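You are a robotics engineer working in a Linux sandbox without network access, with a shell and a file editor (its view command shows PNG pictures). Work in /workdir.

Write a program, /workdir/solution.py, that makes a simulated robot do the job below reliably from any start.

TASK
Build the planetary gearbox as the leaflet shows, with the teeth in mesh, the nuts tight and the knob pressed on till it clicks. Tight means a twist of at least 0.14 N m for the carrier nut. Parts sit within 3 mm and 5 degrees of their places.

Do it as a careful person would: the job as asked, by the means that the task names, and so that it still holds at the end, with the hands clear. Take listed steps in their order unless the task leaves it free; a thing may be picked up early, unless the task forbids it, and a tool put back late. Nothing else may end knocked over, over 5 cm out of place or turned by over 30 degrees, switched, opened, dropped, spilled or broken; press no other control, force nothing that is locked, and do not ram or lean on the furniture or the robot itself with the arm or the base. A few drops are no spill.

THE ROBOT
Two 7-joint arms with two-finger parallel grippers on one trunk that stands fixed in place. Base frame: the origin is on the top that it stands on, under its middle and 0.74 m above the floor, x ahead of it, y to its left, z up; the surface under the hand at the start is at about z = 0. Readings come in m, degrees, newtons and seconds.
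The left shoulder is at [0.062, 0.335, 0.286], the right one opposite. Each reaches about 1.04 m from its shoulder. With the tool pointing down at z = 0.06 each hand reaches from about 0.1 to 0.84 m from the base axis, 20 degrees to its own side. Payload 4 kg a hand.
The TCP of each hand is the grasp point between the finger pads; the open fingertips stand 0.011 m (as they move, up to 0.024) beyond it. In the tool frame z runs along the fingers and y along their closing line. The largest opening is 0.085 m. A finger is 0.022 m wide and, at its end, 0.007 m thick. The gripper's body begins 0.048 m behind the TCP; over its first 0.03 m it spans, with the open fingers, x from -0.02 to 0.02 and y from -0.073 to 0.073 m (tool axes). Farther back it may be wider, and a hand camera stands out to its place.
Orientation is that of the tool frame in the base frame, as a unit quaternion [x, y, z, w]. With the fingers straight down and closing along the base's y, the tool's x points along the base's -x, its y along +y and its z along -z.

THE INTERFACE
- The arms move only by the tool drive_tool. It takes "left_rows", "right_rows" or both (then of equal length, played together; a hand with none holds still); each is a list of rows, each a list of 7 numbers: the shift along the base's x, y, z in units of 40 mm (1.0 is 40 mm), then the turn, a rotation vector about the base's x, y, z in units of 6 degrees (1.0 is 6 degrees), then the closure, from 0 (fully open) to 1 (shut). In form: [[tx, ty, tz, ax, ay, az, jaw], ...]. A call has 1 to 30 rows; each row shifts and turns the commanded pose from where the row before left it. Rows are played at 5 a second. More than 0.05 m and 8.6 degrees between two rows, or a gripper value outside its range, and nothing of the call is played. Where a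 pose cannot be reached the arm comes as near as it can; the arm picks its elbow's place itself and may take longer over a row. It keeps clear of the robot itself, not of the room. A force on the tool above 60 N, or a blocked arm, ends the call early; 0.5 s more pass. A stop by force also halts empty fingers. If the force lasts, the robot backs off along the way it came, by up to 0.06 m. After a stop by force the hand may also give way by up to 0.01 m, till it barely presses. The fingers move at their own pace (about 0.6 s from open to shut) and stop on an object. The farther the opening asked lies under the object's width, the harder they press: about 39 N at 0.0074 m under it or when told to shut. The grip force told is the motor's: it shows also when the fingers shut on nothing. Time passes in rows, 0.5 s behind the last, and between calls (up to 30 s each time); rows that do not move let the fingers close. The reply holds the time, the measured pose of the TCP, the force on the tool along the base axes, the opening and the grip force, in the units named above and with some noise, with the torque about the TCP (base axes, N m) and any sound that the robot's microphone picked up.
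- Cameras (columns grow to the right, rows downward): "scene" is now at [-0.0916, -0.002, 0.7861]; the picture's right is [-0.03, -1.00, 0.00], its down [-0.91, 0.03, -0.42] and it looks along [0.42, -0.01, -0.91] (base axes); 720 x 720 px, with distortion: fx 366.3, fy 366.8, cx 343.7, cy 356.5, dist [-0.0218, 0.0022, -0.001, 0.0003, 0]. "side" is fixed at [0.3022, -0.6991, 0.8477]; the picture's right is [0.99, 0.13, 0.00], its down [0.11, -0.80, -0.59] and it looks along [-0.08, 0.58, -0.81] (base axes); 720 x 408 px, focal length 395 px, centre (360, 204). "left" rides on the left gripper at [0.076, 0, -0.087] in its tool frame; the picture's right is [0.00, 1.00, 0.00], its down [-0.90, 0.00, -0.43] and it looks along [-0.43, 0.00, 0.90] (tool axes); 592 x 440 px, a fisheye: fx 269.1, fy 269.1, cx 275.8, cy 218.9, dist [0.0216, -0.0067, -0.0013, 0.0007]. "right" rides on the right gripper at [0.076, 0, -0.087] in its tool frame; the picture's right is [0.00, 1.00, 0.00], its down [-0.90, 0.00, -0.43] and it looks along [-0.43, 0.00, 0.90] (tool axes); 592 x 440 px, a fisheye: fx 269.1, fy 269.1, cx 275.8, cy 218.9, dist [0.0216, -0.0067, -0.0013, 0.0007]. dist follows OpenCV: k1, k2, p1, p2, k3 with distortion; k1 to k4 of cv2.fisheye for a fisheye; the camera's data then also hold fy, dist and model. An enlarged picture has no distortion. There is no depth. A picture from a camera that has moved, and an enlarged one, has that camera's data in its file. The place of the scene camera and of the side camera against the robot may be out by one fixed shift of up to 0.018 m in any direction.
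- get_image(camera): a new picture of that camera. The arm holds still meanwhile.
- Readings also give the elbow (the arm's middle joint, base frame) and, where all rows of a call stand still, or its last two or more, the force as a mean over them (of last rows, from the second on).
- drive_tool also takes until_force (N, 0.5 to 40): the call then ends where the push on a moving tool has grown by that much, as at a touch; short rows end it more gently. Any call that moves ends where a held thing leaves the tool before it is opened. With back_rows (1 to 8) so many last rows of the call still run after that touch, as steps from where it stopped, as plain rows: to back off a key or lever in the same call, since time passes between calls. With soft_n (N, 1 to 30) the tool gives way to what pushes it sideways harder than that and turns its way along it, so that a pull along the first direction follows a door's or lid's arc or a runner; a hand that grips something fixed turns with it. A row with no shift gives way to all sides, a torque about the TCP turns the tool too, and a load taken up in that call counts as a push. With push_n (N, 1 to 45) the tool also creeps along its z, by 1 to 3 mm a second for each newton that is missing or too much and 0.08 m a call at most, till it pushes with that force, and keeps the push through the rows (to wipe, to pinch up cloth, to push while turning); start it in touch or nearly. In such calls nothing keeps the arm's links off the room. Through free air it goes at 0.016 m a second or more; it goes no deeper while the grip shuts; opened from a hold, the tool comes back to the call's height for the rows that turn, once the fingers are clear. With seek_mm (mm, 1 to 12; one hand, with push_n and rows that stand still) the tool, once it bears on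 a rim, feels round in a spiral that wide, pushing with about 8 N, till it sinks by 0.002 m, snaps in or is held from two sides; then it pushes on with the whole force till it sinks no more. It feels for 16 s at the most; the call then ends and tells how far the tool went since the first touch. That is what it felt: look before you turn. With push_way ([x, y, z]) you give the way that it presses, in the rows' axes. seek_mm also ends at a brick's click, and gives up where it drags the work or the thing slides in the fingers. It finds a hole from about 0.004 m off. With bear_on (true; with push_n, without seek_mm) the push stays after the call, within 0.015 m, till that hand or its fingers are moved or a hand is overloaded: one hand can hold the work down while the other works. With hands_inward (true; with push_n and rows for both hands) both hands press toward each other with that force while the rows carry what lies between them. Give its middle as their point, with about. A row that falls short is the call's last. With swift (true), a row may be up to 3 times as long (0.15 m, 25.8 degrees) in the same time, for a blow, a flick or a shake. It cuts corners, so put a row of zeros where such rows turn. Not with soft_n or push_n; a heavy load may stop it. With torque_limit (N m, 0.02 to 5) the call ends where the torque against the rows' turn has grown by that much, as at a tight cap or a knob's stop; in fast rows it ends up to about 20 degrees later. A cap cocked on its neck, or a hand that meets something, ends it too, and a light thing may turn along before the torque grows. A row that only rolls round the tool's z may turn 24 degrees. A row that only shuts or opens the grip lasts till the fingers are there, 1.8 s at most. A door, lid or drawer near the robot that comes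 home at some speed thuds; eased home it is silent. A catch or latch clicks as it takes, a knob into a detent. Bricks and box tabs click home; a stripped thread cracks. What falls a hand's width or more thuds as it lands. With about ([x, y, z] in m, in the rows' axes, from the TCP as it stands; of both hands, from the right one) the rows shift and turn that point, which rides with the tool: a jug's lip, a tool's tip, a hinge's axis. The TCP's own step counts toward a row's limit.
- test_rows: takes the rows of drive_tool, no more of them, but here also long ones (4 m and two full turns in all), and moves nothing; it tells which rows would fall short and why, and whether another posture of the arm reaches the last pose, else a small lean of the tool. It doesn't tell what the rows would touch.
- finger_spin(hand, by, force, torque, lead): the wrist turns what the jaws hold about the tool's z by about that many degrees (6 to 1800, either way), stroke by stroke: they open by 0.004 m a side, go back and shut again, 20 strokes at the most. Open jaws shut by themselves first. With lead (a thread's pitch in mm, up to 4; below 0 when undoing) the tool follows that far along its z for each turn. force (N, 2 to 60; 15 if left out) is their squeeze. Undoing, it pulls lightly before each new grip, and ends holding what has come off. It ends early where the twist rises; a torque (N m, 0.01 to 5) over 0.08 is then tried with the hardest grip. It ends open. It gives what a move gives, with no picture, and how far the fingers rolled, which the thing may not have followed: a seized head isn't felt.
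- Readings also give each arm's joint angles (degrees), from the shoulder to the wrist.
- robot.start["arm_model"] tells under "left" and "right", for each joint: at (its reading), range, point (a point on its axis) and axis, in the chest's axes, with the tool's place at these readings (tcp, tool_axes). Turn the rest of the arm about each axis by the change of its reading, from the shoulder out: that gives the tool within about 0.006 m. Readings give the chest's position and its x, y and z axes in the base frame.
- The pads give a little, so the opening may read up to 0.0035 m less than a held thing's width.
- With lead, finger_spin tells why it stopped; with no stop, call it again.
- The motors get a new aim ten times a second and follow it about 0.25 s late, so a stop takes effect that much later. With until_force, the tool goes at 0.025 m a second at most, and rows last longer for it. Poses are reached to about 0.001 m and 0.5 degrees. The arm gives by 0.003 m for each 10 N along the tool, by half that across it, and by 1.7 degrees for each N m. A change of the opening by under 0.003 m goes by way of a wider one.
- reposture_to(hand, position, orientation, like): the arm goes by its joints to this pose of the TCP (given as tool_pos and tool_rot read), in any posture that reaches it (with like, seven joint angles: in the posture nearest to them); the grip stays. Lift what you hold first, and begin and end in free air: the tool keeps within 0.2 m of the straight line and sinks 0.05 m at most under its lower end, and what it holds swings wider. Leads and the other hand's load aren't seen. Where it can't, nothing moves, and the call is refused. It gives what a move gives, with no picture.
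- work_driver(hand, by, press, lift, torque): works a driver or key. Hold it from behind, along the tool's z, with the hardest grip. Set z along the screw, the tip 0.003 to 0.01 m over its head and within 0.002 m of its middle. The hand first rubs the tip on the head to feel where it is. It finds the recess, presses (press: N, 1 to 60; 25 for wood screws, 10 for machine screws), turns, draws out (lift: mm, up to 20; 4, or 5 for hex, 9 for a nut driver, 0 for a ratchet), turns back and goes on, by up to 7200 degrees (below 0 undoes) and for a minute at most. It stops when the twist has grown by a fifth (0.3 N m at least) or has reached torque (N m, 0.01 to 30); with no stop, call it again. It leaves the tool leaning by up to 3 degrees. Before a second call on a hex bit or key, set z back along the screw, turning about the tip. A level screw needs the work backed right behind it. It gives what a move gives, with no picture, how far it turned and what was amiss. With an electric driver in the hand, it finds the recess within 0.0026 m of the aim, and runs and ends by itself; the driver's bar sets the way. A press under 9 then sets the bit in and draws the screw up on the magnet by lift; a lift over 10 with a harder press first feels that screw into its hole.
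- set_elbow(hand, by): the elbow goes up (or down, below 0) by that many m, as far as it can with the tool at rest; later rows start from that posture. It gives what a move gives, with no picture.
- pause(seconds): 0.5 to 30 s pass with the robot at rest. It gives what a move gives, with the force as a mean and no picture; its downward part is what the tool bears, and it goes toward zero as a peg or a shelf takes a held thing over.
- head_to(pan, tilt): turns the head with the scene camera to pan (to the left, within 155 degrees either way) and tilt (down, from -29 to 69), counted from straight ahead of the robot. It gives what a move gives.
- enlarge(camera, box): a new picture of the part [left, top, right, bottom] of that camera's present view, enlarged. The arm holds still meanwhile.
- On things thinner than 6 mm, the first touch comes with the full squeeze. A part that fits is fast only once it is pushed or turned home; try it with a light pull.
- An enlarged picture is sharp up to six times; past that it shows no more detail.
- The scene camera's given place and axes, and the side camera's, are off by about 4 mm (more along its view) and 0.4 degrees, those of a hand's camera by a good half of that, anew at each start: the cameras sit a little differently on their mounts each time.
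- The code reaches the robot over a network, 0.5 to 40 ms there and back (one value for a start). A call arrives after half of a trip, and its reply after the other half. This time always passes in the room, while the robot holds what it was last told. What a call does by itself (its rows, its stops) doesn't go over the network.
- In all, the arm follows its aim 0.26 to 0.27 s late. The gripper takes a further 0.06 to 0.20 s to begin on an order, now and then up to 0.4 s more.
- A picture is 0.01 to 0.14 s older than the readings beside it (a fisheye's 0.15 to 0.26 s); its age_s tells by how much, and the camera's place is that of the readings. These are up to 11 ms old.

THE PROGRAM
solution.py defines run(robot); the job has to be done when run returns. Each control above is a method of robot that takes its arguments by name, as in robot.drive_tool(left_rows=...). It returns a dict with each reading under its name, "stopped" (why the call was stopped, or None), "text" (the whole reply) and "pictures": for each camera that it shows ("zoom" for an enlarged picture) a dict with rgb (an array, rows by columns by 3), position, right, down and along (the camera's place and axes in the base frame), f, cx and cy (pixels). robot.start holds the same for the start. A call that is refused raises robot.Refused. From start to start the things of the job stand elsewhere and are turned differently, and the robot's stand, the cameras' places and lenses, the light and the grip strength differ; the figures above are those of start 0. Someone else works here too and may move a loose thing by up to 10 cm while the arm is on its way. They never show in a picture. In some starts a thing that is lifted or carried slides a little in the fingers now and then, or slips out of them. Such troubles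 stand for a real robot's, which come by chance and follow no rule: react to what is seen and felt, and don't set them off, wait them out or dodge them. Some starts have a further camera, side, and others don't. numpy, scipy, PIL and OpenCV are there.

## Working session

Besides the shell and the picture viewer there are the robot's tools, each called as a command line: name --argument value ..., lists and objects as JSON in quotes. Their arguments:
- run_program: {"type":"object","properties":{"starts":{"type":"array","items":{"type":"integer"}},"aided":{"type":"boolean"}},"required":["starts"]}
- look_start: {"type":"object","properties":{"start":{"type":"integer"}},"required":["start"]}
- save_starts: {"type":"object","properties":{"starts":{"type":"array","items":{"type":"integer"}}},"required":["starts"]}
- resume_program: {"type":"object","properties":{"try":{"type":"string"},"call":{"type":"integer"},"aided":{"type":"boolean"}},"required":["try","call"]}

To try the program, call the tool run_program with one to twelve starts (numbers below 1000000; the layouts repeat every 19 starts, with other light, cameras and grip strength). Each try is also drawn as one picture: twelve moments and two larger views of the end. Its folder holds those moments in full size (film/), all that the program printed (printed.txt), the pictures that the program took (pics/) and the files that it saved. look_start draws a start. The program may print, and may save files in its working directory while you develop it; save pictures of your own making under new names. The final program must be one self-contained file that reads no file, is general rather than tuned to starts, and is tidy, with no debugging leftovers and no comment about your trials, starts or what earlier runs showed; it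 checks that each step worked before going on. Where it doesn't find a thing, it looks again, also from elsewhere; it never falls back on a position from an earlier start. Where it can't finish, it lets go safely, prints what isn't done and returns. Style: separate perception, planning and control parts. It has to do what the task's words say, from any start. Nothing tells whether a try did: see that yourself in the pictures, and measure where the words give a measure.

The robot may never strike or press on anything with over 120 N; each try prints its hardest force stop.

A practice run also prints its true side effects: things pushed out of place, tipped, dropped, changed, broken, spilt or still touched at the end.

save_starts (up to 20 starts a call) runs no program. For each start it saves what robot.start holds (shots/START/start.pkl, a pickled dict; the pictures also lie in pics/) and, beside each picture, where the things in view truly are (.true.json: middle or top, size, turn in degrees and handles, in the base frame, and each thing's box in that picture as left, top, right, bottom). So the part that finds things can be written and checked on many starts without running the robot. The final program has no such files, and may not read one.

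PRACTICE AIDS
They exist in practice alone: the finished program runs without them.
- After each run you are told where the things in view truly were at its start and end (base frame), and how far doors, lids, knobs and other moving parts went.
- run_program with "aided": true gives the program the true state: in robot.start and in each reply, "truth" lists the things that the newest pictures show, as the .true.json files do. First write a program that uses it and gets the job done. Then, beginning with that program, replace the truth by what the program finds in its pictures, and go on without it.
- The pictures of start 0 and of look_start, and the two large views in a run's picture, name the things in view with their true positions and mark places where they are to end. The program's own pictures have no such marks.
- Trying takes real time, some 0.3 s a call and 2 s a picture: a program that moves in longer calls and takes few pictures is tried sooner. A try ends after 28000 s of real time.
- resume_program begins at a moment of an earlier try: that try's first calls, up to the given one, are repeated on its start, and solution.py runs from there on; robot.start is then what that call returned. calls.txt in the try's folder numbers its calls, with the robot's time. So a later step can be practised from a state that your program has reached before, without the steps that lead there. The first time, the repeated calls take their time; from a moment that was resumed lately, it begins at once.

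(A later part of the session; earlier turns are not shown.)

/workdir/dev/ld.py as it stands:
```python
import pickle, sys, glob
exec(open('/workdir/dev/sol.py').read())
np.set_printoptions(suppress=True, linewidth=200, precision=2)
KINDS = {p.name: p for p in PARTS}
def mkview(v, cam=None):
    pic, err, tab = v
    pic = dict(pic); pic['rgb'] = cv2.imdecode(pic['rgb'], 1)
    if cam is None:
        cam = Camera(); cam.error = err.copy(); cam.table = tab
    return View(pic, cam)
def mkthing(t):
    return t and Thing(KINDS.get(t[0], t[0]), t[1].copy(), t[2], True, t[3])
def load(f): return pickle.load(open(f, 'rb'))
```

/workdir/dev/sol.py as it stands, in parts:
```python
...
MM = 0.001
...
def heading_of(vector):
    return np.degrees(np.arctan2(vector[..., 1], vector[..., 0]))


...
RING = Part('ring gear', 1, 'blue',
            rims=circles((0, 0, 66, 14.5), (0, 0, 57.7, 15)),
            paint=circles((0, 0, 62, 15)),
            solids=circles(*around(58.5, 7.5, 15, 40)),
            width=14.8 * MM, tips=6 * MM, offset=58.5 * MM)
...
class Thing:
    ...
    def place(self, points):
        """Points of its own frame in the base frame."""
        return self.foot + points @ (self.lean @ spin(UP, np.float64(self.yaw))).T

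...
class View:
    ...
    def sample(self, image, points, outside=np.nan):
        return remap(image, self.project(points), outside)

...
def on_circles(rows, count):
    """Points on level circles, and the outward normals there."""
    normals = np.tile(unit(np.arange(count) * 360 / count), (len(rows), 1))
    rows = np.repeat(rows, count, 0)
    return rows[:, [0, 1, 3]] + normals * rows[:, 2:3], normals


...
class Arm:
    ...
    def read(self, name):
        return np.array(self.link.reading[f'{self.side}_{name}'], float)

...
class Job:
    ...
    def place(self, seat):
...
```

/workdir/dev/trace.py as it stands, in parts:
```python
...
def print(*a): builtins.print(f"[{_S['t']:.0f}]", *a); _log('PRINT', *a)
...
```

run_program --starts '[0,3,9,1,2,8]' --aided true

```text
start 0: the program ran to its end; ended at 1326 s after 501 calls; force stops 0; side effects: none; picture: runs/022_start0/film.png
truly, at the start (base frame, m): gearbox base middle [0.264, -0.051, 0.03], turned -91.0 degrees; ring gear middle [0.19, 0.18, 0.008], turned -95.0 degrees; ball bearing middle [0.225, -0.173, 0.016], turned -81.0 degrees; ball bearing middle [0.232, -0.216, 0.016], turned -81.0 degrees; ball bearing middle [0.239, -0.26, 0.016], turned -81.0 degrees; ball bearing middle [0.247, -0.303, 0.016], turned -81.0 degrees; ball bearing middle [0.254, -0.346, 0.016], turned -81.0 degrees; sun gear middle [0.359, -0.224, 0.024], turned -119.0 degrees; planet gear middle [0.228, 0.344, 0.011], turned -177.0 degrees; planet gear middle [0.319, 0.274, 0.011], turned -137.0 degrees; planet gear middle [0.101, 0.023, 0.011], turned 125.0 degrees; planet carrier middle [0.493, -0.444, 0.006], turned 179.0 degrees; carrier nut middle [0.397, 0.037, 0.007], turned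 179.0 degrees; carrier nut middle [0.406, -0.412, 0.007], turned -98.0 degrees; carrier nut middle [0.412, -0.145, 0.007], turned 40.0 degrees; drive knob middle [0.362, -0.352, 0.009], turned -5.0 degrees
truly, at the end (base frame, m): gearbox base middle [0.264, -0.053, 0.03], turned -91.0 degrees; ring gear middle [0.264, -0.054, 0.022], turned -141.0 degrees; ball bearing middle [0.264, -0.054, 0.047], turned -70.0 degrees; ball bearing middle [0.246, -0.084, 0.019], turned -128.0 degrees; ball bearing middle [0.247, -0.022, 0.019], turned -69.0 degrees; ball bearing middle [0.3, -0.054, 0.019], turned -10.0 degrees; ball bearing middle [0.264, -0.054, 0.019], turned -69.0 degrees; sun gear middle [0.264, -0.054, 0.039], turned -120.0 degrees; planet gear middle [0.301, -0.054, 0.026], turned 103.0 degrees; planet gear middle [0.247, -0.022, 0.026], turned -77.0 degrees; planet gear middle [0.246, -0.084, 0.026], turned 164.0 degrees; planet carrier middle [0.274, -0.054, 0.043], turned -91.0 degrees; carrier nut middle [0.3, -0.054, 0.053], turned 98.0 degrees; carrier nut middle [0.246, -0.084, 0.053], turned -56.0 degrees; carrier nut middle [0.247, -0.022, 0.053], turned 98.0 degrees; drive knob middle [0.264, -0.054, 0.061], turned 54.0 degrees
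[292] Trying again: the planet gear needs another grasp
[343] the planet gear on pin 1 does not sit right
[511] the planet gear on pin 3 does not sit right
wall 2008 cpu 58

start 3: the program ran to its end; ended at 1475 s after 620 calls; force stops 0; side effects: none; picture: runs/022_start3/film.png
truly, at the start (base frame, m): gearbox base middle [0.337, 0.221, 0.03], turned -88.0 degrees; ring gear middle [0.211, 0.41, 0.008], turned -26.0 degrees; ball bearing middle [0.311, 0.085, 0.016], turned -86.0 degrees; ball bearing middle [0.314, 0.041, 0.016], turned -86.0 degrees; ball bearing middle [0.318, -0.003, 0.016], turned -86.0 degrees; ball bearing middle [0.321, -0.047, 0.016], turned -86.0 degrees; ball bearing middle [0.325, -0.09, 0.016], turned -86.0 degrees; sun gear middle [0.371, 0.352, 0.024], turned -164.0 degrees; planet gear middle [0.482, 0.557, 0.011], turned -57.0 degrees; planet gear middle [0.184, 0.558, 0.011], turned -5.0 degrees; planet gear middle [0.472, 0.304, 0.011], turned 140.0 degrees; planet carrier middle [0.434, 0.035, 0.006], turned 90.0 degrees; carrier nut middle [0.214, 0.046, 0.007], turned -48.0 degrees; carrier nut middle [0.434, -0.094, 0.007], turned -160.0 degrees; carrier nut middle [0.25, 0.09, 0.007], turned -2.0 degrees; drive knob middle [0.101, 0.126, 0.009], turned -13.0 degrees
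truly, at the end (base frame, m): gearbox base middle [0.333, 0.222, 0.03], turned -89.0 degrees; ring gear middle [0.332, 0.222, 0.022], turned -10.0 degrees; ball bearing middle [0.333, 0.222, 0.019], turned -88.0 degrees; ball bearing middle [0.315, 0.19, 0.019], turned -81.0 degrees; ball bearing middle [0.333, 0.222, 0.047], turned -97.0 degrees; ball bearing middle [0.369, 0.223, 0.019], turned -129.0 degrees; ball bearing middle [0.314, 0.252, 0.019], turned -9.0 degrees; sun gear middle [0.332, 0.222, 0.039], turned 126.0 degrees; planet gear middle [0.368, 0.223, 0.026], turned -76.0 degrees; planet gear middle [0.315, 0.19, 0.026], turned -19.0 degrees; planet gear middle [0.314, 0.253, 0.026], turned 104.0 degrees; planet carrier middle [0.328, 0.214, 0.043], turned 151.0 degrees; carrier nut middle [0.314, 0.253, 0.053], turned -98.0 degrees; carrier nut middle [0.369, 0.223, 0.053], turned -145.0 degrees; carrier nut middle [0.315, 0.19, 0.053], turned -111.0 degrees; drive knob middle [0.332, 0.222, 0.061], turned -42.0 degrees
[306] Trying again: the sun gear sits askew in the fingers
[398] the planet gear on pin 1 does not sit right
[590] Trying again: the fingers did not close on the planet gear
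[597] Trying again: the planet gear is not where it was
[648] the planet gear on pin 3 does not sit right
wall 2635 cpu 57

start 9: the program ran to its end; ended at 776 s after 374 calls; force stops 0; side effects: none; picture: runs/022_start9/film.png
truly, at the start (base frame, m): gearbox base middle [0.185, 0.019, 0.03], turned -96.0 degrees; ring gear middle [0.21, 0.195, 0.008], turned -86.0 degrees; ball bearing middle [0.23, -0.167, 0.016], turned -102.0 degrees; ball bearing middle [0.221, -0.21, 0.016], turned -102.0 degrees; ball bearing middle [0.212, -0.253, 0.016], turned -102.0 degrees; ball bearing middle [0.202, -0.296, 0.016], turned -102.0 degrees; ball bearing middle [0.193, -0.339, 0.016], turned -102.0 degrees; sun gear middle [0.349, 0.187, 0.024], turned -28.0 degrees; planet gear middle [0.158, 0.37, 0.011], turned 122.0 degrees; planet gear middle [0.342, 0.338, 0.011], turned -34.0 degrees; planet gear middle [0.087, 0.213, 0.011], turned -123.0 degrees; planet carrier middle [0.378, -0.344, 0.006], turned -97.0 degrees; carrier nut middle [0.185, -0.102, 0.007], turned -1.0 degrees; carrier nut middle [0.368, -0.248, 0.007], turned 128.0 degrees; carrier nut middle [0.064, -0.166, 0.007], turned 33.0 degrees; drive knob middle [0.349, 0.077, 0.009], turned -132.0 degrees
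truly, at the end (base frame, m): gearbox base middle [0.186, 0.019, 0.03], turned -96.0 degrees; ring gear middle [0.185, 0.019, 0.022], turned -132.0 degrees; ball bearing middle [0.171, 0.052, 0.019], turned -91.0 degrees; ball bearing middle [0.221, 0.016, 0.019], turned -31.0 degrees; ball bearing middle [0.186, 0.02, 0.019], turned -84.0 degrees; ball bearing middle [0.165, -0.01, 0.019], turned 179.0 degrees; ball bearing middle [0.192, -0.338, 0.016], turned -102.0 degrees; sun gear middle [0.186, 0.02, 0.039], turned -45.0 degrees; planet gear middle [0.165, -0.009, 0.026], turned -14.0 degrees; planet gear middle [0.221, 0.016, 0.026], turned -42.0 degrees; planet gear middle [0.171, 0.052, 0.026], turned 21.0 degrees; planet carrier middle [0.195, 0.019, 0.044], turned -96.0 degrees; carrier nut middle [0.185, -0.102, 0.007], turned -1.0 degrees; carrier nut middle [0.222, 0.016, 0.053], turned 91.0 degrees; carrier nut middle [0.064, -0.166, 0.007], turned 33.0 degrees; drive knob middle [0.349, 0.077, 0.009], turned -132.0 degrees
[358] the planet gear on pin 1 does not sit right
[749] Trying again: the nut could not be turned: it turns too hard, or the strokes slip, at about 0.22 N m
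[752] Trying again: the nut could not be turned: the grip shut on nothing
[755] Trying again: the nut could not be turned: the jaws are shut, and hold nothing
[758] Trying again: the nut could not be turned: the jaws are shut, and hold nothing
[761] Trying again: the nut could not be turned: the jaws are shut, and hold nothing
[764] Trying again: the nut could not be turned: the jaws are shut, and hold nothing
[767] Trying again: the nut could not be turned: the jaws are shut, and hold nothing
[770] Giving up: the nut could not be turned: the jaws are shut, and hold nothing. Not done: nut on pin 1, nut on pin 2, nut on pin 3, bearing in the carrier, knob on the shaft
wall 944 cpu 37

start 1: the program ran to its end; ended at 425 s after 293 calls; force stops 0; side effects: none; picture: runs/022_start1/film.png
truly, at the start (base frame, m): gearbox base middle [0.271, 0.168, 0.03], turned -91.0 degrees; ring gear middle [0.196, 0.365, 0.008], turned -177.0 degrees; ball bearing middle [0.236, 0.025, 0.016], turned -93.0 degrees; ball bearing middle [0.234, -0.019, 0.016], turned -93.0 degrees; ball bearing middle [0.232, -0.063, 0.016], turned -93.0 degrees; ball bearing middle [0.229, -0.107, 0.016], turned -93.0 degrees; ball bearing middle [0.227, -0.151, 0.016], turned -93.0 degrees; sun gear middle [0.41, 0.135, 0.024], turned -67.0 degrees; planet gear middle [0.199, 0.542, 0.011], turned -22.0 degrees; planet gear middle [0.419, 0.308, 0.011], turned 47.0 degrees; planet gear middle [0.409, 0.42, 0.011], turned 88.0 degrees; planet carrier middle [0.397, 0.025, 0.006], turned -176.0 degrees; carrier nut middle [0.097, 0.131, 0.007], turned -4.0 degrees; carrier nut middle [0.295, -0.101, 0.007], turned 153.0 degrees; carrier nut middle [0.26, -0.285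, 0.007], turned -13.0 degrees; drive knob middle [0.089, 0.059, 0.009], turned 72.0 degrees
truly, at the end (base frame, m): gearbox base middle [0.271, 0.168, 0.03], turned -91.0 degrees; ring gear middle [0.271, 0.168, 0.022], turned 138.0 degrees; ball bearing middle [0.307, 0.167, 0.019], turned -157.0 degrees; ball bearing middle [0.271, 0.168, 0.019], turned -93.0 degrees; ball bearing middle [0.254, 0.2, 0.019], turned -37.0 degrees; ball bearing middle [0.252, 0.137, 0.019], turned -92.0 degrees; ball bearing middle [0.227, -0.152, 0.016], turned -93.0 degrees; sun gear middle [0.271, 0.167, 0.039], turned -56.0 degrees; planet gear middle [0.199, 0.542, 0.011], turned -22.0 degrees; planet gear middle [0.4, -0.13, 0.011], turned 17.0 degrees; planet gear middle [0.306, 0.167, 0.026], turned 72.0 degrees; planet carrier middle [0.397, 0.025, 0.006], turned -176.0 degrees; carrier nut middle [0.097, 0.131, 0.007], turned -4.0 degrees; carrier nut middle [0.295, -0.101, 0.007], turned 153.0 degrees; carrier nut middle [0.26, -0.285, 0.007], turned -13.0 degrees; drive knob middle [0.089, 0.059, 0.009], turned 72.0 degrees
[368] Trying again: the planet gear is not where it was
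[376] Trying again: the planet gear is not where it was
[383] Trying again: the planet gear is not where it was
[390] Trying again: the planet gear is not where it was
[398] Trying again: the planet gear is not where it was
[405] Trying again: the planet gear is not where it was
[412] Trying again: the planet gear is not where it was
[420] Giving up: the planet gear is not where it was. Not done: planet gear on pin 2, planet gear on pin 3, carrier on the pins, nut on pin 1, nut on pin 2, nut on pin 3, bearing in the carrier, knob on the shaft
wall 501 cpu 47

start 2: the program ran to its end; ended at 715 s after 326 calls; force stops 0; side effects: none; picture: runs/022_start2/film.png
truly, at the start (base frame, m): gearbox base middle [0.256, -0.045, 0.03], turned -91.0 degrees; ring gear middle [0.211, 0.178, 0.008], turned -168.0 degrees; ball bearing middle [0.223, -0.174, 0.016], turned -88.0 degrees; ball bearing middle [0.224, -0.218, 0.016], turned -88.0 degrees; ball bearing middle [0.226, -0.262, 0.016], turned -88.0 degrees; ball bearing middle [0.227, -0.306, 0.016], turned -88.0 degrees; ball bearing middle [0.228, -0.35, 0.016], turned -88.0 degrees; sun gear middle [0.407, -0.06, 0.024], turned 45.0 degrees; planet gear middle [0.334, 0.151, 0.011], turned 167.0 degrees; planet gear middle [0.363, 0.238, 0.011], turned 130.0 degrees; planet gear middle [0.514, 0.241, 0.011], turned -28.0 degrees; planet carrier middle [0.335, -0.347, 0.006], turned -158.0 degrees; carrier nut middle [0.123, -0.02, 0.007], turned 59.0 degrees; carrier nut middle [0.189, -0.464, 0.007], turned -87.0 degrees; carrier nut middle [0.381, -0.25, 0.007], turned 69.0 degrees; drive knob middle [0.073, -0.183, 0.009], turned -170.0 degrees
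truly, at the end (base frame, m): gearbox base middle [0.256, -0.045, 0.03], turned -91.0 degrees; ring gear middle [0.256, -0.045, 0.022], turned 161.0 degrees; ball bearing middle [0.223, -0.175, 0.016], turned -88.0 degrees; ball bearing middle [0.238, -0.076, 0.019], turned -132.0 degrees; ball bearing middle [0.239, -0.014, 0.019], turned -73.0 degrees; ball bearing middle [0.256, -0.045, 0.019], turned -75.0 degrees; ball bearing middle [0.292, -0.045, 0.019], turned -13.0 degrees; sun gear middle [0.257, -0.045, 0.039], turned 23.0 degrees; planet gear middle [0.292, -0.045, 0.026], turned -158.0 degrees; planet gear middle [0.239, -0.014, 0.026], turned 84.0 degrees; planet gear middle [0.238, -0.075, 0.026], turned -133.0 degrees; planet carrier middle [0.252, -0.053, 0.044], turned 149.0 degrees; carrier nut middle [0.123, -0.02, 0.007], turned 59.0 degrees; carrier nut middle [0.189, -0.464, 0.007], turned -87.0 degrees; carrier nut middle [0.292, -0.045, 0.053], turned 104.0 degrees; drive knob middle [0.073, -0.183, 0.009], turned -170.0 degrees
[329] the planet gear on pin 1 does not sit right
[676] Trying again: the nut could not be turned: it turns too hard, or the strokes slip, at about 0.23 N m
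[691] Trying again: the nut could not be turned: the grip shut on nothing
[694] Trying again: the nut could not be turned: the jaws are shut, and hold nothing
[697] Trying again: the nut could not be turned: the jaws are shut, and hold nothing
[700] Trying again: the nut could not be turned: the jaws are shut, and hold nothing
[703] Trying again: the nut could not be turned: the jaws are shut, and hold nothing
[706] Trying again: the nut could not be turned: the jaws are shut, and hold nothing
[709] Giving up: the nut could not be turned: the jaws are shut, and hold nothing. Not done: nut on pin 1, nut on pin 2, nut on pin 3, bearing in the carrier, knob on the shaft
wall 886 cpu 34

start 8: the program ran to its end; ended at 801 s after 401 calls; force stops 0; side effects: none; picture: runs/022_start8/film.png
truly, at the start (base frame, m): gearbox base middle [0.271, 0.009, 0.03], turned -105.0 degrees; ring gear middle [0.295, 0.207, 0.008], turned -65.0 degrees; ball bearing middle [0.319, -0.137, 0.016], turned -102.0 degrees; ball bearing middle [0.31, -0.18, 0.016], turned -102.0 degrees; ball bearing middle [0.3, -0.223, 0.016], turned -102.0 degrees; ball bearing middle [0.291, -0.266, 0.016], turned -102.0 degrees; ball bearing middle [0.281, -0.309, 0.016], turned -102.0 degrees; sun gear middle [0.254, 0.442, 0.024], turned -101.0 degrees; planet gear middle [0.45, 0.246, 0.011], turned 133.0 degrees; planet gear middle [0.318, 0.337, 0.011], turned 11.0 degrees; planet gear middle [0.534, 0.297, 0.011], turned 126.0 degrees; planet carrier middle [0.452, -0.124, 0.006], turned -11.0 degrees; carrier nut middle [0.156, -0.201, 0.007], turned -122.0 degrees; carrier nut middle [0.431, -0.306, 0.007], turned -65.0 degrees; carrier nut middle [0.555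, -0.384, 0.007], turned -96.0 degrees; drive knob middle [0.383, -0.236, 0.009], turned 88.0 degrees
truly, at the end (base frame, m): gearbox base middle [0.271, 0.008, 0.03], turned -105.0 degrees; ring gear middle [0.271, 0.008, 0.022], turned -61.0 degrees; ball bearing middle [0.271, 0.008, 0.019], turned -91.0 degrees; ball bearing middle [0.305, -0.001, 0.019], turned -147.0 degrees; ball bearing middle [0.3, -0.223, 0.016], turned -102.0 degrees; ball bearing middle [0.245, -0.017, 0.019], turned -161.0 degrees; ball bearing middle [0.262, 0.043, 0.019], turned -99.0 degrees; sun gear middle [0.271, 0.008, 0.039], turned 153.0 degrees; planet gear middle [0.305, -0.001, 0.026], turned 131.0 degrees; planet gear middle [0.245, -0.017, 0.026], turned -18.0 degrees; planet gear middle [0.261, 0.043, 0.026], turned 44.0 degrees; planet carrier middle [0.28, 0.006, 0.044], turned -106.0 degrees; carrier nut middle [0.156, -0.201, 0.007], turned -122.0 degrees; carrier nut middle [0.306, -0.001, 0.053], turned -97.0 degrees; carrier nut middle [0.555, -0.384, 0.007], turned -96.0 degrees; drive knob middle [0.383, -0.236, 0.009], turned 88.0 degrees
[515] the planet gear on pin 3 does not sit right
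[772] Trying again: the nut could not be turned: it turns too hard, or the strokes slip, at about 0.21 N m
[775] Trying again: the nut could not be turned: the grip shut on nothing
[778] Trying again: the nut could not be turned: the jaws are shut, and hold nothing
[781] Trying again: the nut could not be turned: the jaws are shut, and hold nothing
[784] Trying again: the nut could not be turned: the jaws are shut, and hold nothing
[787] Trying again: the nut could not be turned: the jaws are shut, and hold nothing
[790] Trying again: the nut could not be turned: the jaws are shut, and hold nothing
[793] Giving up: the nut could not be turned: the jaws are shut, and hold nothing. Not done: nut on pin 1, nut on pin 2, nut on pin 3, bearing in the carrier, knob on the shaft
wall 1021 cpu 37
```

```bash
cd /workdir
for s in 0 9 2; do echo "--- $s"; grep -n "finger" runs/022_start$s/log.txt | cut -c1-420 | head -12; done
```

```text
--- 0
457:  #371 t638.5 finger r n1 d[0.0, 0.0, 0.0] r0 {'by': 900, 'torque': 0.25} p[300.6, -52.4, 80.7] w30.6 F[0.08, -0.14, -0.06] q[86, 37, 54, 121, -45, 44, -175] fingers rolled: 890.0 strokes: 6
458:  #372 t709.1 finger r n1 d[0.0, 0.0, 0.0] r0 {'by': 900, 'torque': 0.25} p[300.7, -52.4, 79.5] w29.5 F[0.12, 0.14, 0.13] q[87, 38, 54, 121, -45, 45, -176] fingers rolled: 900.0 strokes: 6
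459:  #373 t757.1 finger r n1 d[0.0, 0.0, 0.0] r0 {'by': 900, 'torque': 0.25} p[301.3, -52.6, 79.4] w29.5 F[0.06, -0.13, -0.01] q[57, 29, 12, 120, -11, 32, -62] fingers rolled: 372.0 strokes: 5 stopped: the twist at the wrist rose to the torque asked for
460:  #374 t766.2 finger r n1 d[0.0, 0.0, 0.0] r0 {'by': 90, 'torque': 0.3} p[301.1, -52.1, 79.5] w30.7 F[-0.26, 0.05, -0.01] q[75, 32, 37, 120, -32, 38, -130] fingers rolled: 90.0 strokes: 2
501:  #407 t874.0 finger r n1 d[0.0, 0.0, 0.0] r0 {'by': 900, 'torque': 0.25} p[247.8, -20.0, 80.3] w29.8 F[-0.22, 0.07, 0.0] q[78, 30, 27, 121, -24, 35, -96] fingers rolled: 900.0 strokes: 6
502:  #408 t933.7 finger r n1 d[0.0, 0.0, 0.0] r0 {'by': 900, 'torque': 0.25} p[247.7, -20.4, 78.8] w29.8 F[0.06, -0.11, 0.03] q[92, 34, 47, 122, -41, 40, -168] fingers rolled: 810.0 strokes: 6
503:  #409 t984.3 finger r n1 d[0.0, 0.0, 0.0] r0 {'by': 900, 'torque': 0.25} p[247.7, -20.5, 77.6] w29.8 F[0.0, 0.04, 0.23] q[67, 28, 12, 121, -13, 31, -76] fingers rolled: 475.0 strokes: 5 stopped: the twist at the wrist rose to the torque asked for
504:  #410 t998.7 finger r n1 d[0.0, 0.0, 0.0] r0 {'by': 90, 'torque': 0.3} p[247.8, -20.3, 77.6] w31.1 F[0.26, -0.14, -0.03] q[76, 29, 24, 122, -23, 33, -107] fingers rolled: 37.0 strokes: 2 stopped: the twist at the wrist rose to the torque asked for
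540:  #438 t1105.8 finger r n1 d[0.0, 0.0, 0.0] r0 {'by': 900, 'torque': 0.25} p[246.3, -83.9, 79.7] w30.8 F[0.12, -0.14, -0.06] q[82, 28, 40, 131, -35, 33, -136] fingers rolled: 900.0 strokes: 6
541:  #439 t1177.5 finger r n1 d[0.0, 0.0, 0.0] r0 {'by': 900, 'torque': 0.25} p[246.0, -84.4, 77.1] w29.9 F[-0.17, -0.21, 0.05] q[82, 28, 40, 131, -35, 32, -136] fingers rolled: 900.0 strokes: 6
542:  #440 t1216.6 finger r n1 d[0.0, 0.0, 0.0] r0 {'by': 900, 'torque': 0.25} p[246.3, -84.4, 76.2] w29.9 F[0.25, -0.08, 0.05] q[75, 26, 30, 131, -29, 29, -113] fingers rolled: 371.0 strokes: 4 stopped: the twist at the wrist rose to the torque asked for
543:  #441 t1230.7 finger r n1 d[0.0, 0.0, 0.0] r0 {'by': 90, 'torque': 0.3} p[246.3, -84.4, 76.1] w30.5 F[-0.01, 0.14, -0.21] q[83, 28, 42, 132, -38, 32, -144] fingers rolled: 38.0 strokes: 2 stopped: the twist at the wrist rose to the torque asked for
--- 9
437:  #356 t626.8 finger r n1 d[0.0, 0.0, 0.0] r0 {'by': 900, 'torque': 0.25} p[220.8, 15.8, 80.8] w29.5 F[-0.1, -0.07, 0.17] q[94, 34, 41, 118, -34, 40, -167] fingers rolled: 850.0 strokes: 6
438:  #357 t697.3 finger r n1 d[0.0, 0.0, 0.0] r0 {'by': 900, 'torque': 0.25} p[221.1, 16.2, 79.9] w29.5 F[-0.13, -0.09, -0.05] q[95, 34, 42, 118, -35, 41, -166] fingers rolled: 900.0 strokes: 6
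439:  #358 t749.2 finger r n1 d[0.0, 0.0, 0.0] r0 {'by': 900, 'torque': 0.25} p[221.9, 16.0, 79.2] w29.5 F[0.07, 0.12, -0.09] q[73, 30, 11, 117, -9, 34, -82] fingers rolled: 418.0 strokes: 5 stopped: it turns too hard, or the strokes slip, at about 0.22 N m
443:  #360 t751.8 finger r n1 d[0.0, 0.0, 0.0] r0 {'by': 900, 'torque': 0.25} p[220.9, 16.1, 83.9] w0.0 F[-0.2, 0.99, 2.8] q[74, 29, 12, 117, -9, 35, -82] fingers rolled: 0.0 strokes: 0 stopped: the grip shut on nothing
447:  #362 t754.8 finger r n1 d[0.0, 0.0, 0.0] r0 {'by': 900, 'torque': 0.25} p[221.0, 16.3, 83.9] w0.0 F[0.05, -0.27, 1.06] q[74, 29, 12, 117, -9, 35, -82] fingers rolled: 0.0 strokes: 0 stopped: the jaws are shut, and hold nothing
451:  #364 t757.8 finger r n1 d[0.0, 0.0, 0.0] r0 {'by': 900, 'torque': 0.25} p[221.1, 16.2, 83.9] w0.0 F[-0.03, -0.06, 1.29] q[74, 29, 12, 117, -9, 35, -82] fingers rolled: 0.0 strokes: 0 stopped: the jaws are shut, and hold nothing
455:  #366 t760.7 finger r n1 d[0.0, 0.0, 0.0] r0 {'by': 900, 'torque': 0.25} p[220.9, 16.1, 83.9] w0.0 F[0.35, -0.07, 1.24] q[74, 29, 12, 117, -9, 35, -82] fingers rolled: 0.0 strokes: 0 stopped: the jaws are shut, and hold nothing
459:  #368 t763.7 finger r n1 d[0.0, 0.0, 0.0] r0 {'by': 900, 'torque': 0.25} p[221.0, 15.8, 83.9] w0.0 F[-0.04, 0.24, 1.22] q[74, 29, 12, 117, -9, 35, -82] fingers rolled: 0.0 strokes: 0 stopped: the jaws are shut, and hold nothing
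463:  #370 t766.7 finger r n1 d[0.0, 0.0, 0.0] r0 {'by': 900, 'torque': 0.25} p[220.6, 15.4, 83.9] w0.0 F[0.22, 0.1, 1.08] q[74, 29, 12, 117, -9, 35, -82] fingers rolled: 0.0 strokes: 0 stopped: the jaws are shut, and hold nothing
467:  #372 t769.6 finger r n1 d[0.0, 0.0, 0.0] r0 {'by': 900, 'torque': 0.25} p[220.7, 15.4, 83.9] w0.0 F[-0.02, -0.1, 1.26] q[74, 29, 12, 117, -9, 35, -82] fingers rolled: 0.0 strokes: 0 stopped: the jaws are shut, and hold nothing
--- 2
385:  #307 t540.1 finger l n1 d[0.0, 0.0, 0.0] r0 {'by': 900, 'torque': 0.25} p[291.4, -44.7, 80.3] w30.7 F[-0.08, -0.15, 0.0] q[29, 44, -45, 105, 41, 49, 86] fingers rolled: 900.0 strokes: 6
386:  #308 t600.0 finger l n1 d[0.0, 0.0, 0.0] r0 {'by': 900, 'torque': 0.25} p[292.2, -44.9, 79.6] w30.7 F[-0.09, 0.03, -0.05] q[20, 54, -64, 104, 56, 60, 165] fingers rolled: 810.0 strokes: 6
387:  #309 t675.6 finger l n1 d[0.0, 0.0, 0.0] r0 {'by': 900, 'torque': 0.25} p[292.2, -45.7, 79.4] w30.5 F[0.04, 0.07, 0.05] q[42, 37, -22, 105, 19, 41, 22] fingers rolled: 530.0 strokes: 7 stopped: it turns too hard, or the strokes slip, at about 0.23 N m
391:  #311 t691.2 finger l n1 d[0.0, 0.0, 0.0] r0 {'by': 900, 'torque': 0.25} p[292.5, -46.1, 84.3] w0.1 F[0.05, -0.06, -0.25] q[42, 37, -23, 105, 20, 42, 24] fingers rolled: 1.0 strokes: 1 stopped: the grip shut on nothing
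395:  #313 t694.2 finger l n1 d[0.0, 0.0, 0.0] r0 {'by': 900, 'torque': 0.25} p[291.9, -45.4, 84.1] w0.1 F[0.28, -0.32, 1.35] q[42, 37, -23, 105, 20, 42, 24] fingers rolled: 0.0 strokes: 0 stopped: the jaws are shut, and hold nothing
399:  #315 t697.2 finger l n1 d[0.0, 0.0, 0.0] r0 {'by': 900, 'torque': 0.25} p[291.3, -44.8, 84.0] w0.1 F[0.46, -0.12, 1.54] q[42, 37, -23, 105, 20, 42, 24] fingers rolled: 0.0 strokes: 0 stopped: the jaws are shut, and hold nothing
403:  #317 t700.2 finger l n1 d[0.0, 0.0, 0.0] r0 {'by': 900, 'torque': 0.25} p[291.4, -45.1, 84.0] w0.1 F[0.05, 0.35, 1.06] q[42, 37, -23, 105, 20, 42, 24] fingers rolled: 0.0 strokes: 0 stopped: the jaws are shut, and hold nothing
407:  #319 t703.2 finger l n1 d[0.0, 0.0, 0.0] r0 {'by': 900, 'torque': 0.25} p[291.4, -44.5, 84.0] w0.1 F[-0.27, -0.17, 1.2] q[42, 37, -23, 105, 20, 42, 24] fingers rolled: 0.0 strokes: 0 stopped: the jaws are shut, and hold nothing
411:  #321 t706.3 finger l n1 d[0.0, 0.0, 0.0] r0 {'by': 900, 'torque': 0.25} p[290.8, -44.3, 84.0] w0.1 F[-0.03, 0.03, 1.26] q[42, 37, -24, 105, 20, 42, 24] fingers rolled: 0.0 strokes: 0 stopped: the jaws are shut, and hold nothing
415:  #323 t709.3 finger l n1 d[0.0, 0.0, 0.0] r0 {'by': 900, 'torque': 0.25} p[291.3, -43.4, 84.0] w0.1 F[-0.59, 0.07, 1.12] q[42, 37, -24, 105, 20, 42, 24] fingers rolled: 0.0 strokes: 0 stopped: the jaws are shut, and hold nothing
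```

```bash
cd /workdir; for s in 0 3 9 1 2 8; do ls runs/022_start$s/*FAIL* 2>/dev/null; done; sed -n '/== planet gear on pin 2/,$p' runs/022_start1/log.txt | cut -c1-260 | head -40
```

```text
runs/022_start0/fit_0212_planet_FAIL.jpg
runs/022_start0/fit_0325_planet_FAIL.jpg
runs/022_start3/fit_0181_sun_FAIL.jpg
runs/022_start3/fit_0256_planet_FAIL.jpg
runs/022_start3/fit_0411_planet_FAIL.jpg
runs/022_start3/fit_0449_planet_FAIL.jpg
runs/022_start9/fit_0232_planet_FAIL.jpg
runs/022_start1/fit_0233_planet_FAIL.jpg
runs/022_start1/fit_0241_planet_FAIL.jpg
runs/022_start1/fit_0249_planet_FAIL.jpg
runs/022_start1/fit_0257_planet_FAIL.jpg
runs/022_start1/fit_0265_planet_FAIL.jpg
runs/022_start1/fit_0273_planet_FAIL.jpg
runs/022_start1/fit_0281_planet_FAIL.jpg
runs/022_start1/fit_0289_planet_FAIL.jpg
runs/022_start2/fit_0206_planet_FAIL.jpg
runs/022_start8/fit_0338_planet_FAIL.jpg
== planet gear on pin 2 t320.5
  #210 get_image {'camera': 'scene'}
  SCENE bas(271,168) rac(233,-59) bea(228,-147) pla(421,308) car(396,38) nut(260,-275) nut(295,-98) kno(91,63) nut(100,135)
  #211 t324.8 drive_ l n3 d[0.0, 0.0, 0.0] r0.0  p[306.7, 167.7, 108.4] w40.2 F[-0.16, 0.12, 0.18] 
 hover planet gear left f330 t0 s1 c1.2 at [421.0, 308.0, 0.0]
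  #212 t328.5 repost l n1 d[0.0, 0.0, 0.0] r0  p[420.6, 308.2, 123.4] w40.2 F[0.2, -0.1, 0.0] q[2, 22, -2, 118, 1, 40, 26]
  #214 enlarge {'camera': 'left', 'box': [220, 137, 335, 246]}
  FIT planet span 0.022 guess [420.6, 308.0, 0.0] -> ([-0.48, -0.14, 0.08], 'yaw', -0.0, 'lean', [0.0, 0.0, 0.0]) 0.58 0.2s
    TRUE [-1.6, 0.0] z [0.0, 22.0] tilt 0 yaw 47.0
  #215 t331.1 drive_ l n4 d[-0.6, -0.4, -35.0] r-0.0  p[419.6, 307.6, 88.1] w40.2 F[0.2, 0.3, -0.5] 
  #216 t334.3 drive_ l n13 d[0.0, 0.0, -50.0] r0.0 {'until_force': 8} p[420.1, 307.1, 38.5] w40.2 F[0.2, -0.2, 0.2] 
  #217 t335.8 drive_ l n3 d[0.0, 0.0, 0.0] r0.0  p[420.2, 307.1, 38.6] w28.3 F[-0.08, 0.05, 0.17] 
  #218 t337.5 drive_ l n6 d[0.0, 0.0, 15.0] r0.0  p[419.4, 307.1, 53.9] w28.3 F[-0.3, 0.9, -0.2] 
  #219 t339.9 drive_ l n9 d[0.0, 0.0, 70.0] r0.0  p[420.2, 307.0, 124.3] w28.3 F[-1.1, -1.0, -0.8] 
 hover planet gear left f300 t0 s1 c1.0 at [400.0, -130.0, 0.0]
  #220 t343.6 repost l n1 d[0.0, 0.0, 0.0] r0  p[400.1, -129.9, 122.7] w28.3 F[0.1, -0.4, -1.0] q[53, 45, -1, 74, 1, 61, 6]
  #221 t345.6 drive_ l n7 d[-0.2, -0.2, -65.0] r0.0  p[400.4, -130.8, 58.1] w28.3 F[-0.2, 0.4, 0.6] 
  #222 t349.4 drive_ l n18 d[0.0, 0.0, -26.0] r0.0 {'until_force': 3} p[400.6, -130.9, 38.8] w28.3 F[0.1, 0.5, 0.5]  stopped in row 17 (left hand): the force on the tool changed by as much as was asked; the commanded pose now lies on the row's line, as far alo
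  #223 t350.7 drive_ l n3 d[0.0, 0.0, 0.0] r0.0  p[400.6, -130.9, 38.7] w33.0 F[-0.19, 0.27, 0.13] 
  #224 t352.1 drive_ l n3 d[0.0, 0.0, 0.0] r0.0  p[400.2, -129.7, 38.8] w40.1 F[-0.03, -0.03, 0.03] 
  #225 t354.4 drive_ l n9 d[0.0, 0.0, 68.7] r0.0  p[399.5, -129.7, 107.1] w40.1 F[0.2, 0.1, -0.1] 
  #227 get_image {'camera': 'scene'}
  SCENE bas(271,168) rac(233,-59) bea(228,-147) car(396,38) nut(260,-275) nut(295,-98) kno(91,63) nut(100,135) pla(400,-130)
  #228 t357.8 drive_ r n3 d[0.0, 0.0, 0.0] r0.0  p[297.6, -328.5, 603.1] w39.7 F[-0.29, 0.18, -0.1] 
 hover planet gear right f390 t0 s1 c1.0 at [400.0, -130.0, 0.0]
  #229 t361.3 repost l n1 d[0.0, 0.0, 0.0] r0  p[296.9, 329.0, 603.6] w40.1 F[-0.7, 0.7, -0.2] q[1, -15, 1, 65, 0, 110, 0]
  REFUSED reposture_to reposture_to was refused: it found no way there; nothing moved
  #230 t365.1 repost r n1 d[0.0, 0.0, 0.0] r0  p[399.4, -130.3, 162.7] w39.7 F[0.8, 0.1, 0.0] q[29, 22, -2, 109, 1, 49, -1]
  #231 t366.2 repost r n1 d[0.0, 0.0, 0.0] r0  p[400.2, -130.1, 123.0] w39.7 F[-0.7, 0.5, 0.3] q[29, 26, -2, 112, 1, 42, -1]
  #233 enlarge {'camera': 'right', 'box': [218, 138, 336, 250]}
  FIT planet span 0.022 guess [400.0, -130.0, 0.0] -> None 0.38 0.2s
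    TRUE [-0.0, 0.0] z [0.0, 22.0] tilt 0 yaw 17.0
  #235 get_image {'camera': 'right'}
  SCENE bas(271,168) rac(233,-59) bea(228,-147) car(396,38) nut(260,-275)? nut(295,-98) kno(91,63) nut(100,135) pla(400,-130)? nut(110,125)
PRINT Trying again: the planet gear is not where it was
== planet gear on pin 2 t368.5
  #237 get_image {'camera': 'scene'}
  SCENE bas(271,168) rac(233,-59) bea(228,-147) car(396,38) nut(260,-275) nut(295,-98) kno(91,63) nut(100,135) pla(400,-130) nut(110,125)?
  #238 t372.4 drive_ r n3 d[0.0, 0.0, 0.0] r0.0  p[400.2, -130.1, 123.4] w39.7 F[0.01, 0.19, -0.14] 
 hover planet gear right f390 t0 s1 c1.0 at [400.0, -130.0, 0.0]
```

```bash
cd /workdir; cat dev/sheet.py; python3 dev/sheet.py 4 330 runs/022_start0/fit_0212_planet_FAIL.jpg runs/022_start0/fit_0325_planet_FAIL.jpg runs/022_start3/fit_0181_sun_FAIL.jpg runs/022_start3/fit_0256_planet_FAIL.jpg runs/022_start3/fit_0411_planet_FAIL.jpg runs/022_start3/fit_0449_planet_FAIL.jpg runs/022_start1/fit_0233_planet_FAIL.jpg runs/022_start8/fit_0338_planet_FAIL.jpg; grep -h -A1 "FIT" runs/022_start*/log.txt | grep -v '^--' | python3 -c "
import sys,re,collections
d=collections.defaultdict(list)
for l in sys.stdin:
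    m=re.match(r'\s+FIT (\w+) span ([\d.]+).* ([\d.]+) [\d.]+s$',l)
    if m: d[m[1],m[2]].append(float(m[3]))
for k in sorted(d): print(k,sorted(d[k]))
"
```

```text
import sys, cv2, numpy as np, glob
def sheet(ims, out, cols=3, size=480):
    t=[]
    for i in ims:
        s=size/max(i.shape[:2]); i=cv2.resize(i,None,fx=s,fy=s,interpolation=cv2.INTER_AREA)
        c=np.zeros((size,size,3),np.uint8); c[:i.shape[0],:i.shape[1]]=i[:size,:size]; t.append(c)
    while len(t)%cols: t.append(np.zeros_like(t[0]))
    cv2.imwrite(out,np.vstack([np.hstack(t[k:k+cols]) for k in range(0,len(t),cols)]))
if __name__=='__main__':
    cols,size=int(sys.argv[1]),int(sys.argv[2]); f=sys.argv[3:]
    ims=[]
    for x in f:
        i=cv2.imread(x); cv2.putText(i,x.split('/')[-1][:-4],(5,25),0,.8,(0,255,255),2); ims.append(i)
    sheet(ims,'/workdir/pics/s.png',cols,size)
('bearing', '0.003') [0.79, 0.79, 0.8, 0.81, 0.82, 0.82, 0.83, 0.83, 0.84, 0.85, 0.85, 0.85, 0.86, 0.86, 0.86, 0.87, 0.87, 0.88, 0.88, 0.89, 0.89, 0.92, 0.95, 0.97, 0.97, 0.97]
('bearing', '0.005') [0.88, 0.93, 0.93, 0.95, 0.96, 0.96, 0.96, 0.97, 0.97, 0.97, 0.97, 0.97, 0.97, 0.97, 0.97, 0.98, 0.98, 0.98, 0.98, 0.99, 0.99, 0.99, 0.99, 0.99, 1.0, 1.0]
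('bearing', '0.014') [0.92, 0.93, 0.93, 0.93, 0.94, 0.95, 0.95, 0.96, 0.96, 0.96, 0.97, 0.97, 0.97, 0.97, 0.97, 0.97, 0.97, 0.97, 0.98, 0.98, 0.98, 0.99, 0.99, 0.99, 0.99, 1.0]
('carrier', '0.003') [0.4, 0.43, 0.47, 0.49, 0.49]
('carrier', '0.005') [0.48, 0.54, 0.58, 0.62, 0.65]
('carrier', '0.022') [0.44, 0.49, 0.5, 0.55, 0.59]
('knob', '0.003') [0.78, 0.86]
('knob', '0.005') [0.53, 0.59]
('knob', '0.022') [0.58, 0.68]
('nut', '0.003') [0.72, 0.75, 0.78, 0.9, 0.9, 0.93]
('nut', '0.005') [0.64, 0.72, 0.75, 0.78, 0.78, 0.82, 0.84, 0.87, 0.87]
('nut', '0.022') [0.67, 0.73, 0.73, 0.74, 0.8, 0.82, 0.83, 0.88, 0.97]
('planet', '0.003') [0.32, 0.32, 0.33, 0.38, 0.38, 0.39, 0.4, 0.44, 0.44, 0.44, 0.46, 0.46, 0.46, 0.47, 0.48, 0.57]
('planet', '0.005') [0.52, 0.71, 0.73, 0.76, 0.76, 0.77, 0.78, 0.78, 0.78, 0.8, 0.81, 0.81, 0.81, 0.82, 0.84, 0.84]
('planet', '0.022') [0.0, 0.33, 0.33, 0.34, 0.34, 0.35, 0.36, 0.38, 0.4, 0.47, 0.48, 0.51, 0.52, 0.57, 0.57, 0.58, 0.59, 0.6, 0.6, 0.6, 0.6, 0.61, 0.61, 0.63, 0.64, 0.66, 0.67, 0.68, 0.73, 0.74]
('ring', '0.003') [0.49, 0.49, 0.51, 0.57, 0.69, 0.71]
('ring', '0.005') [0.53, 0.57, 0.57, 0.59, 0.62, 0.64]
('ring', '0.022') [0.49, 0.53, 0.53, 0.57, 0.67, 0.79]
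('sun', '0.003') [0.52, 0.53, 0.56, 0.62, 0.62, 0.67]
('sun', '0.005') [0.42, 0.52, 0.58, 0.62, 0.64, 0.68, 0.69]
('sun', '0.022') [0.51, 0.54, 0.57, 0.58, 0.58, 0.59, 0.59, 0.65]
```

View /workdir/pics/s.png

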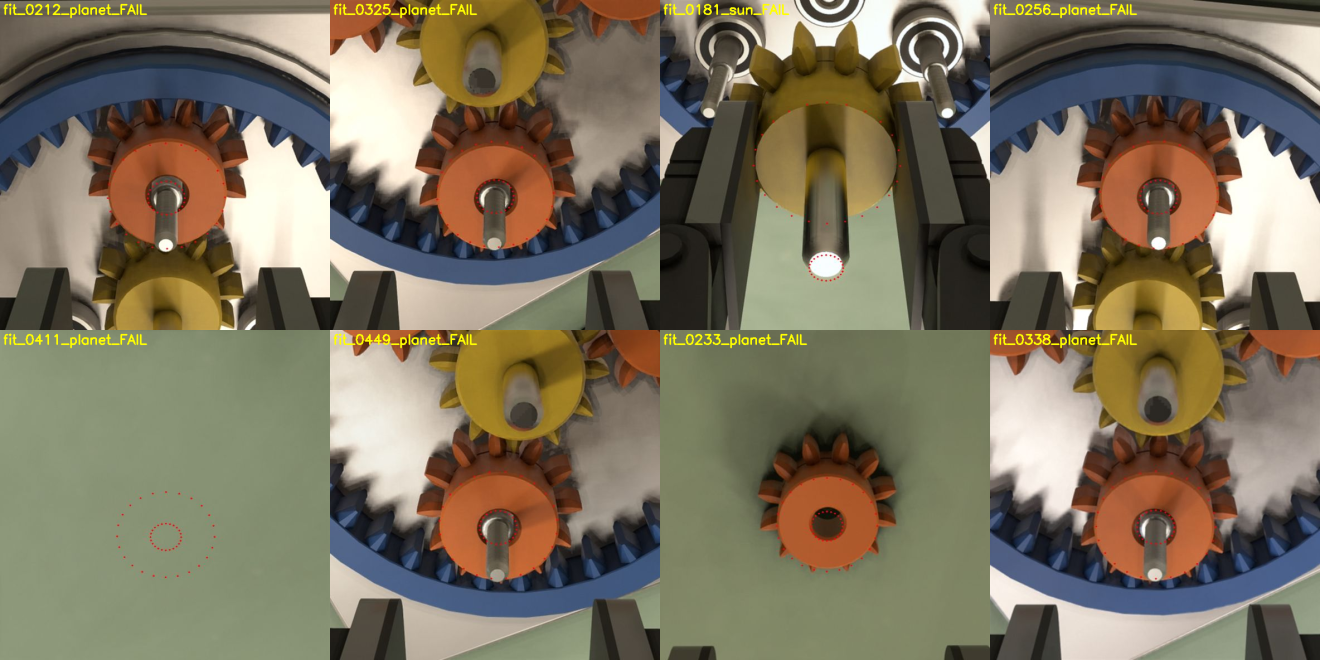

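```bash
cd /workdir/dev; cat >> ld.py <<'EOF'
def samples(pattern='/workdir/runs/022_*/arg_*.pkl'):
    for f in sorted(glob.glob(pattern)):
        if f.endswith('base.pkl'): continue
        v, g, span, k, x, *tr = load(f)
        yield f, mkview(v), mkthing(g), span, k, mkthing(x), (tr or [None])[0]
EOF
cat > /tmp/a.py <<'EOF'
exec(open('/workdir/dev/ld.py').read())
import collections
acc = collections.defaultdict(list)
for f, v, g, span, k, x, tr in samples():
    if x is None: continue
    for j, row in enumerate(x.kind.rims[:3]):
        pts, nrm = on_circles(row[None], 72)
        P, N = x.place(pts), x.place(nrm) - x.foot
        steps = np.linspace(-2, 2, 81) * MM * (1.5 if x.kind is RING else 1)
        prof = v.sample(v.log, P[:, None] + steps[:, None] * N[:, None])
        sl = np.nan_to_num(np.linalg.norm(gaussian_filter1d(prof, 1.0, axis=1, order=1), axis=-1))
        toward = (v.origin - x.foot) * [1, 1, 0]; a0 = int(round((heading_of(toward) - x.yaw) / 5))
        sl = np.roll(sl, -a0, 0)
        acc[x.kind.name, j, span == 0.005].append(np.tanh(sl / 0.03))
rows = []
for key in sorted(acc):
    m = np.mean(acc[key], 0); im = cv2.resize((m * 255).astype(np.uint8), (162, 144), interpolation=cv2.INTER_NEAREST)
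    im = cv2.cvtColor(im, cv2.COLOR_GRAY2BGR); im[::6, 81] = (0, 0, 255); im[:, 0] = (255, 0, 0); im[0] = (255, 0, 0)
    cv2.putText(im, f'{key[0][:5]}{key[1]}{"h" * key[2]}', (2, 12), 0, .45, (0, 255, 255), 1); rows.append(im)
while len(rows) % 6: rows.append(rows[0] * 0)
cv2.imwrite('/workdir/pics/s.png', np.vstack([np.hstack(rows[k:k + 6]) for k in range(0, len(rows), 6)]))
EOF
python3 /tmp/a.py
```

```text
(no output)
```

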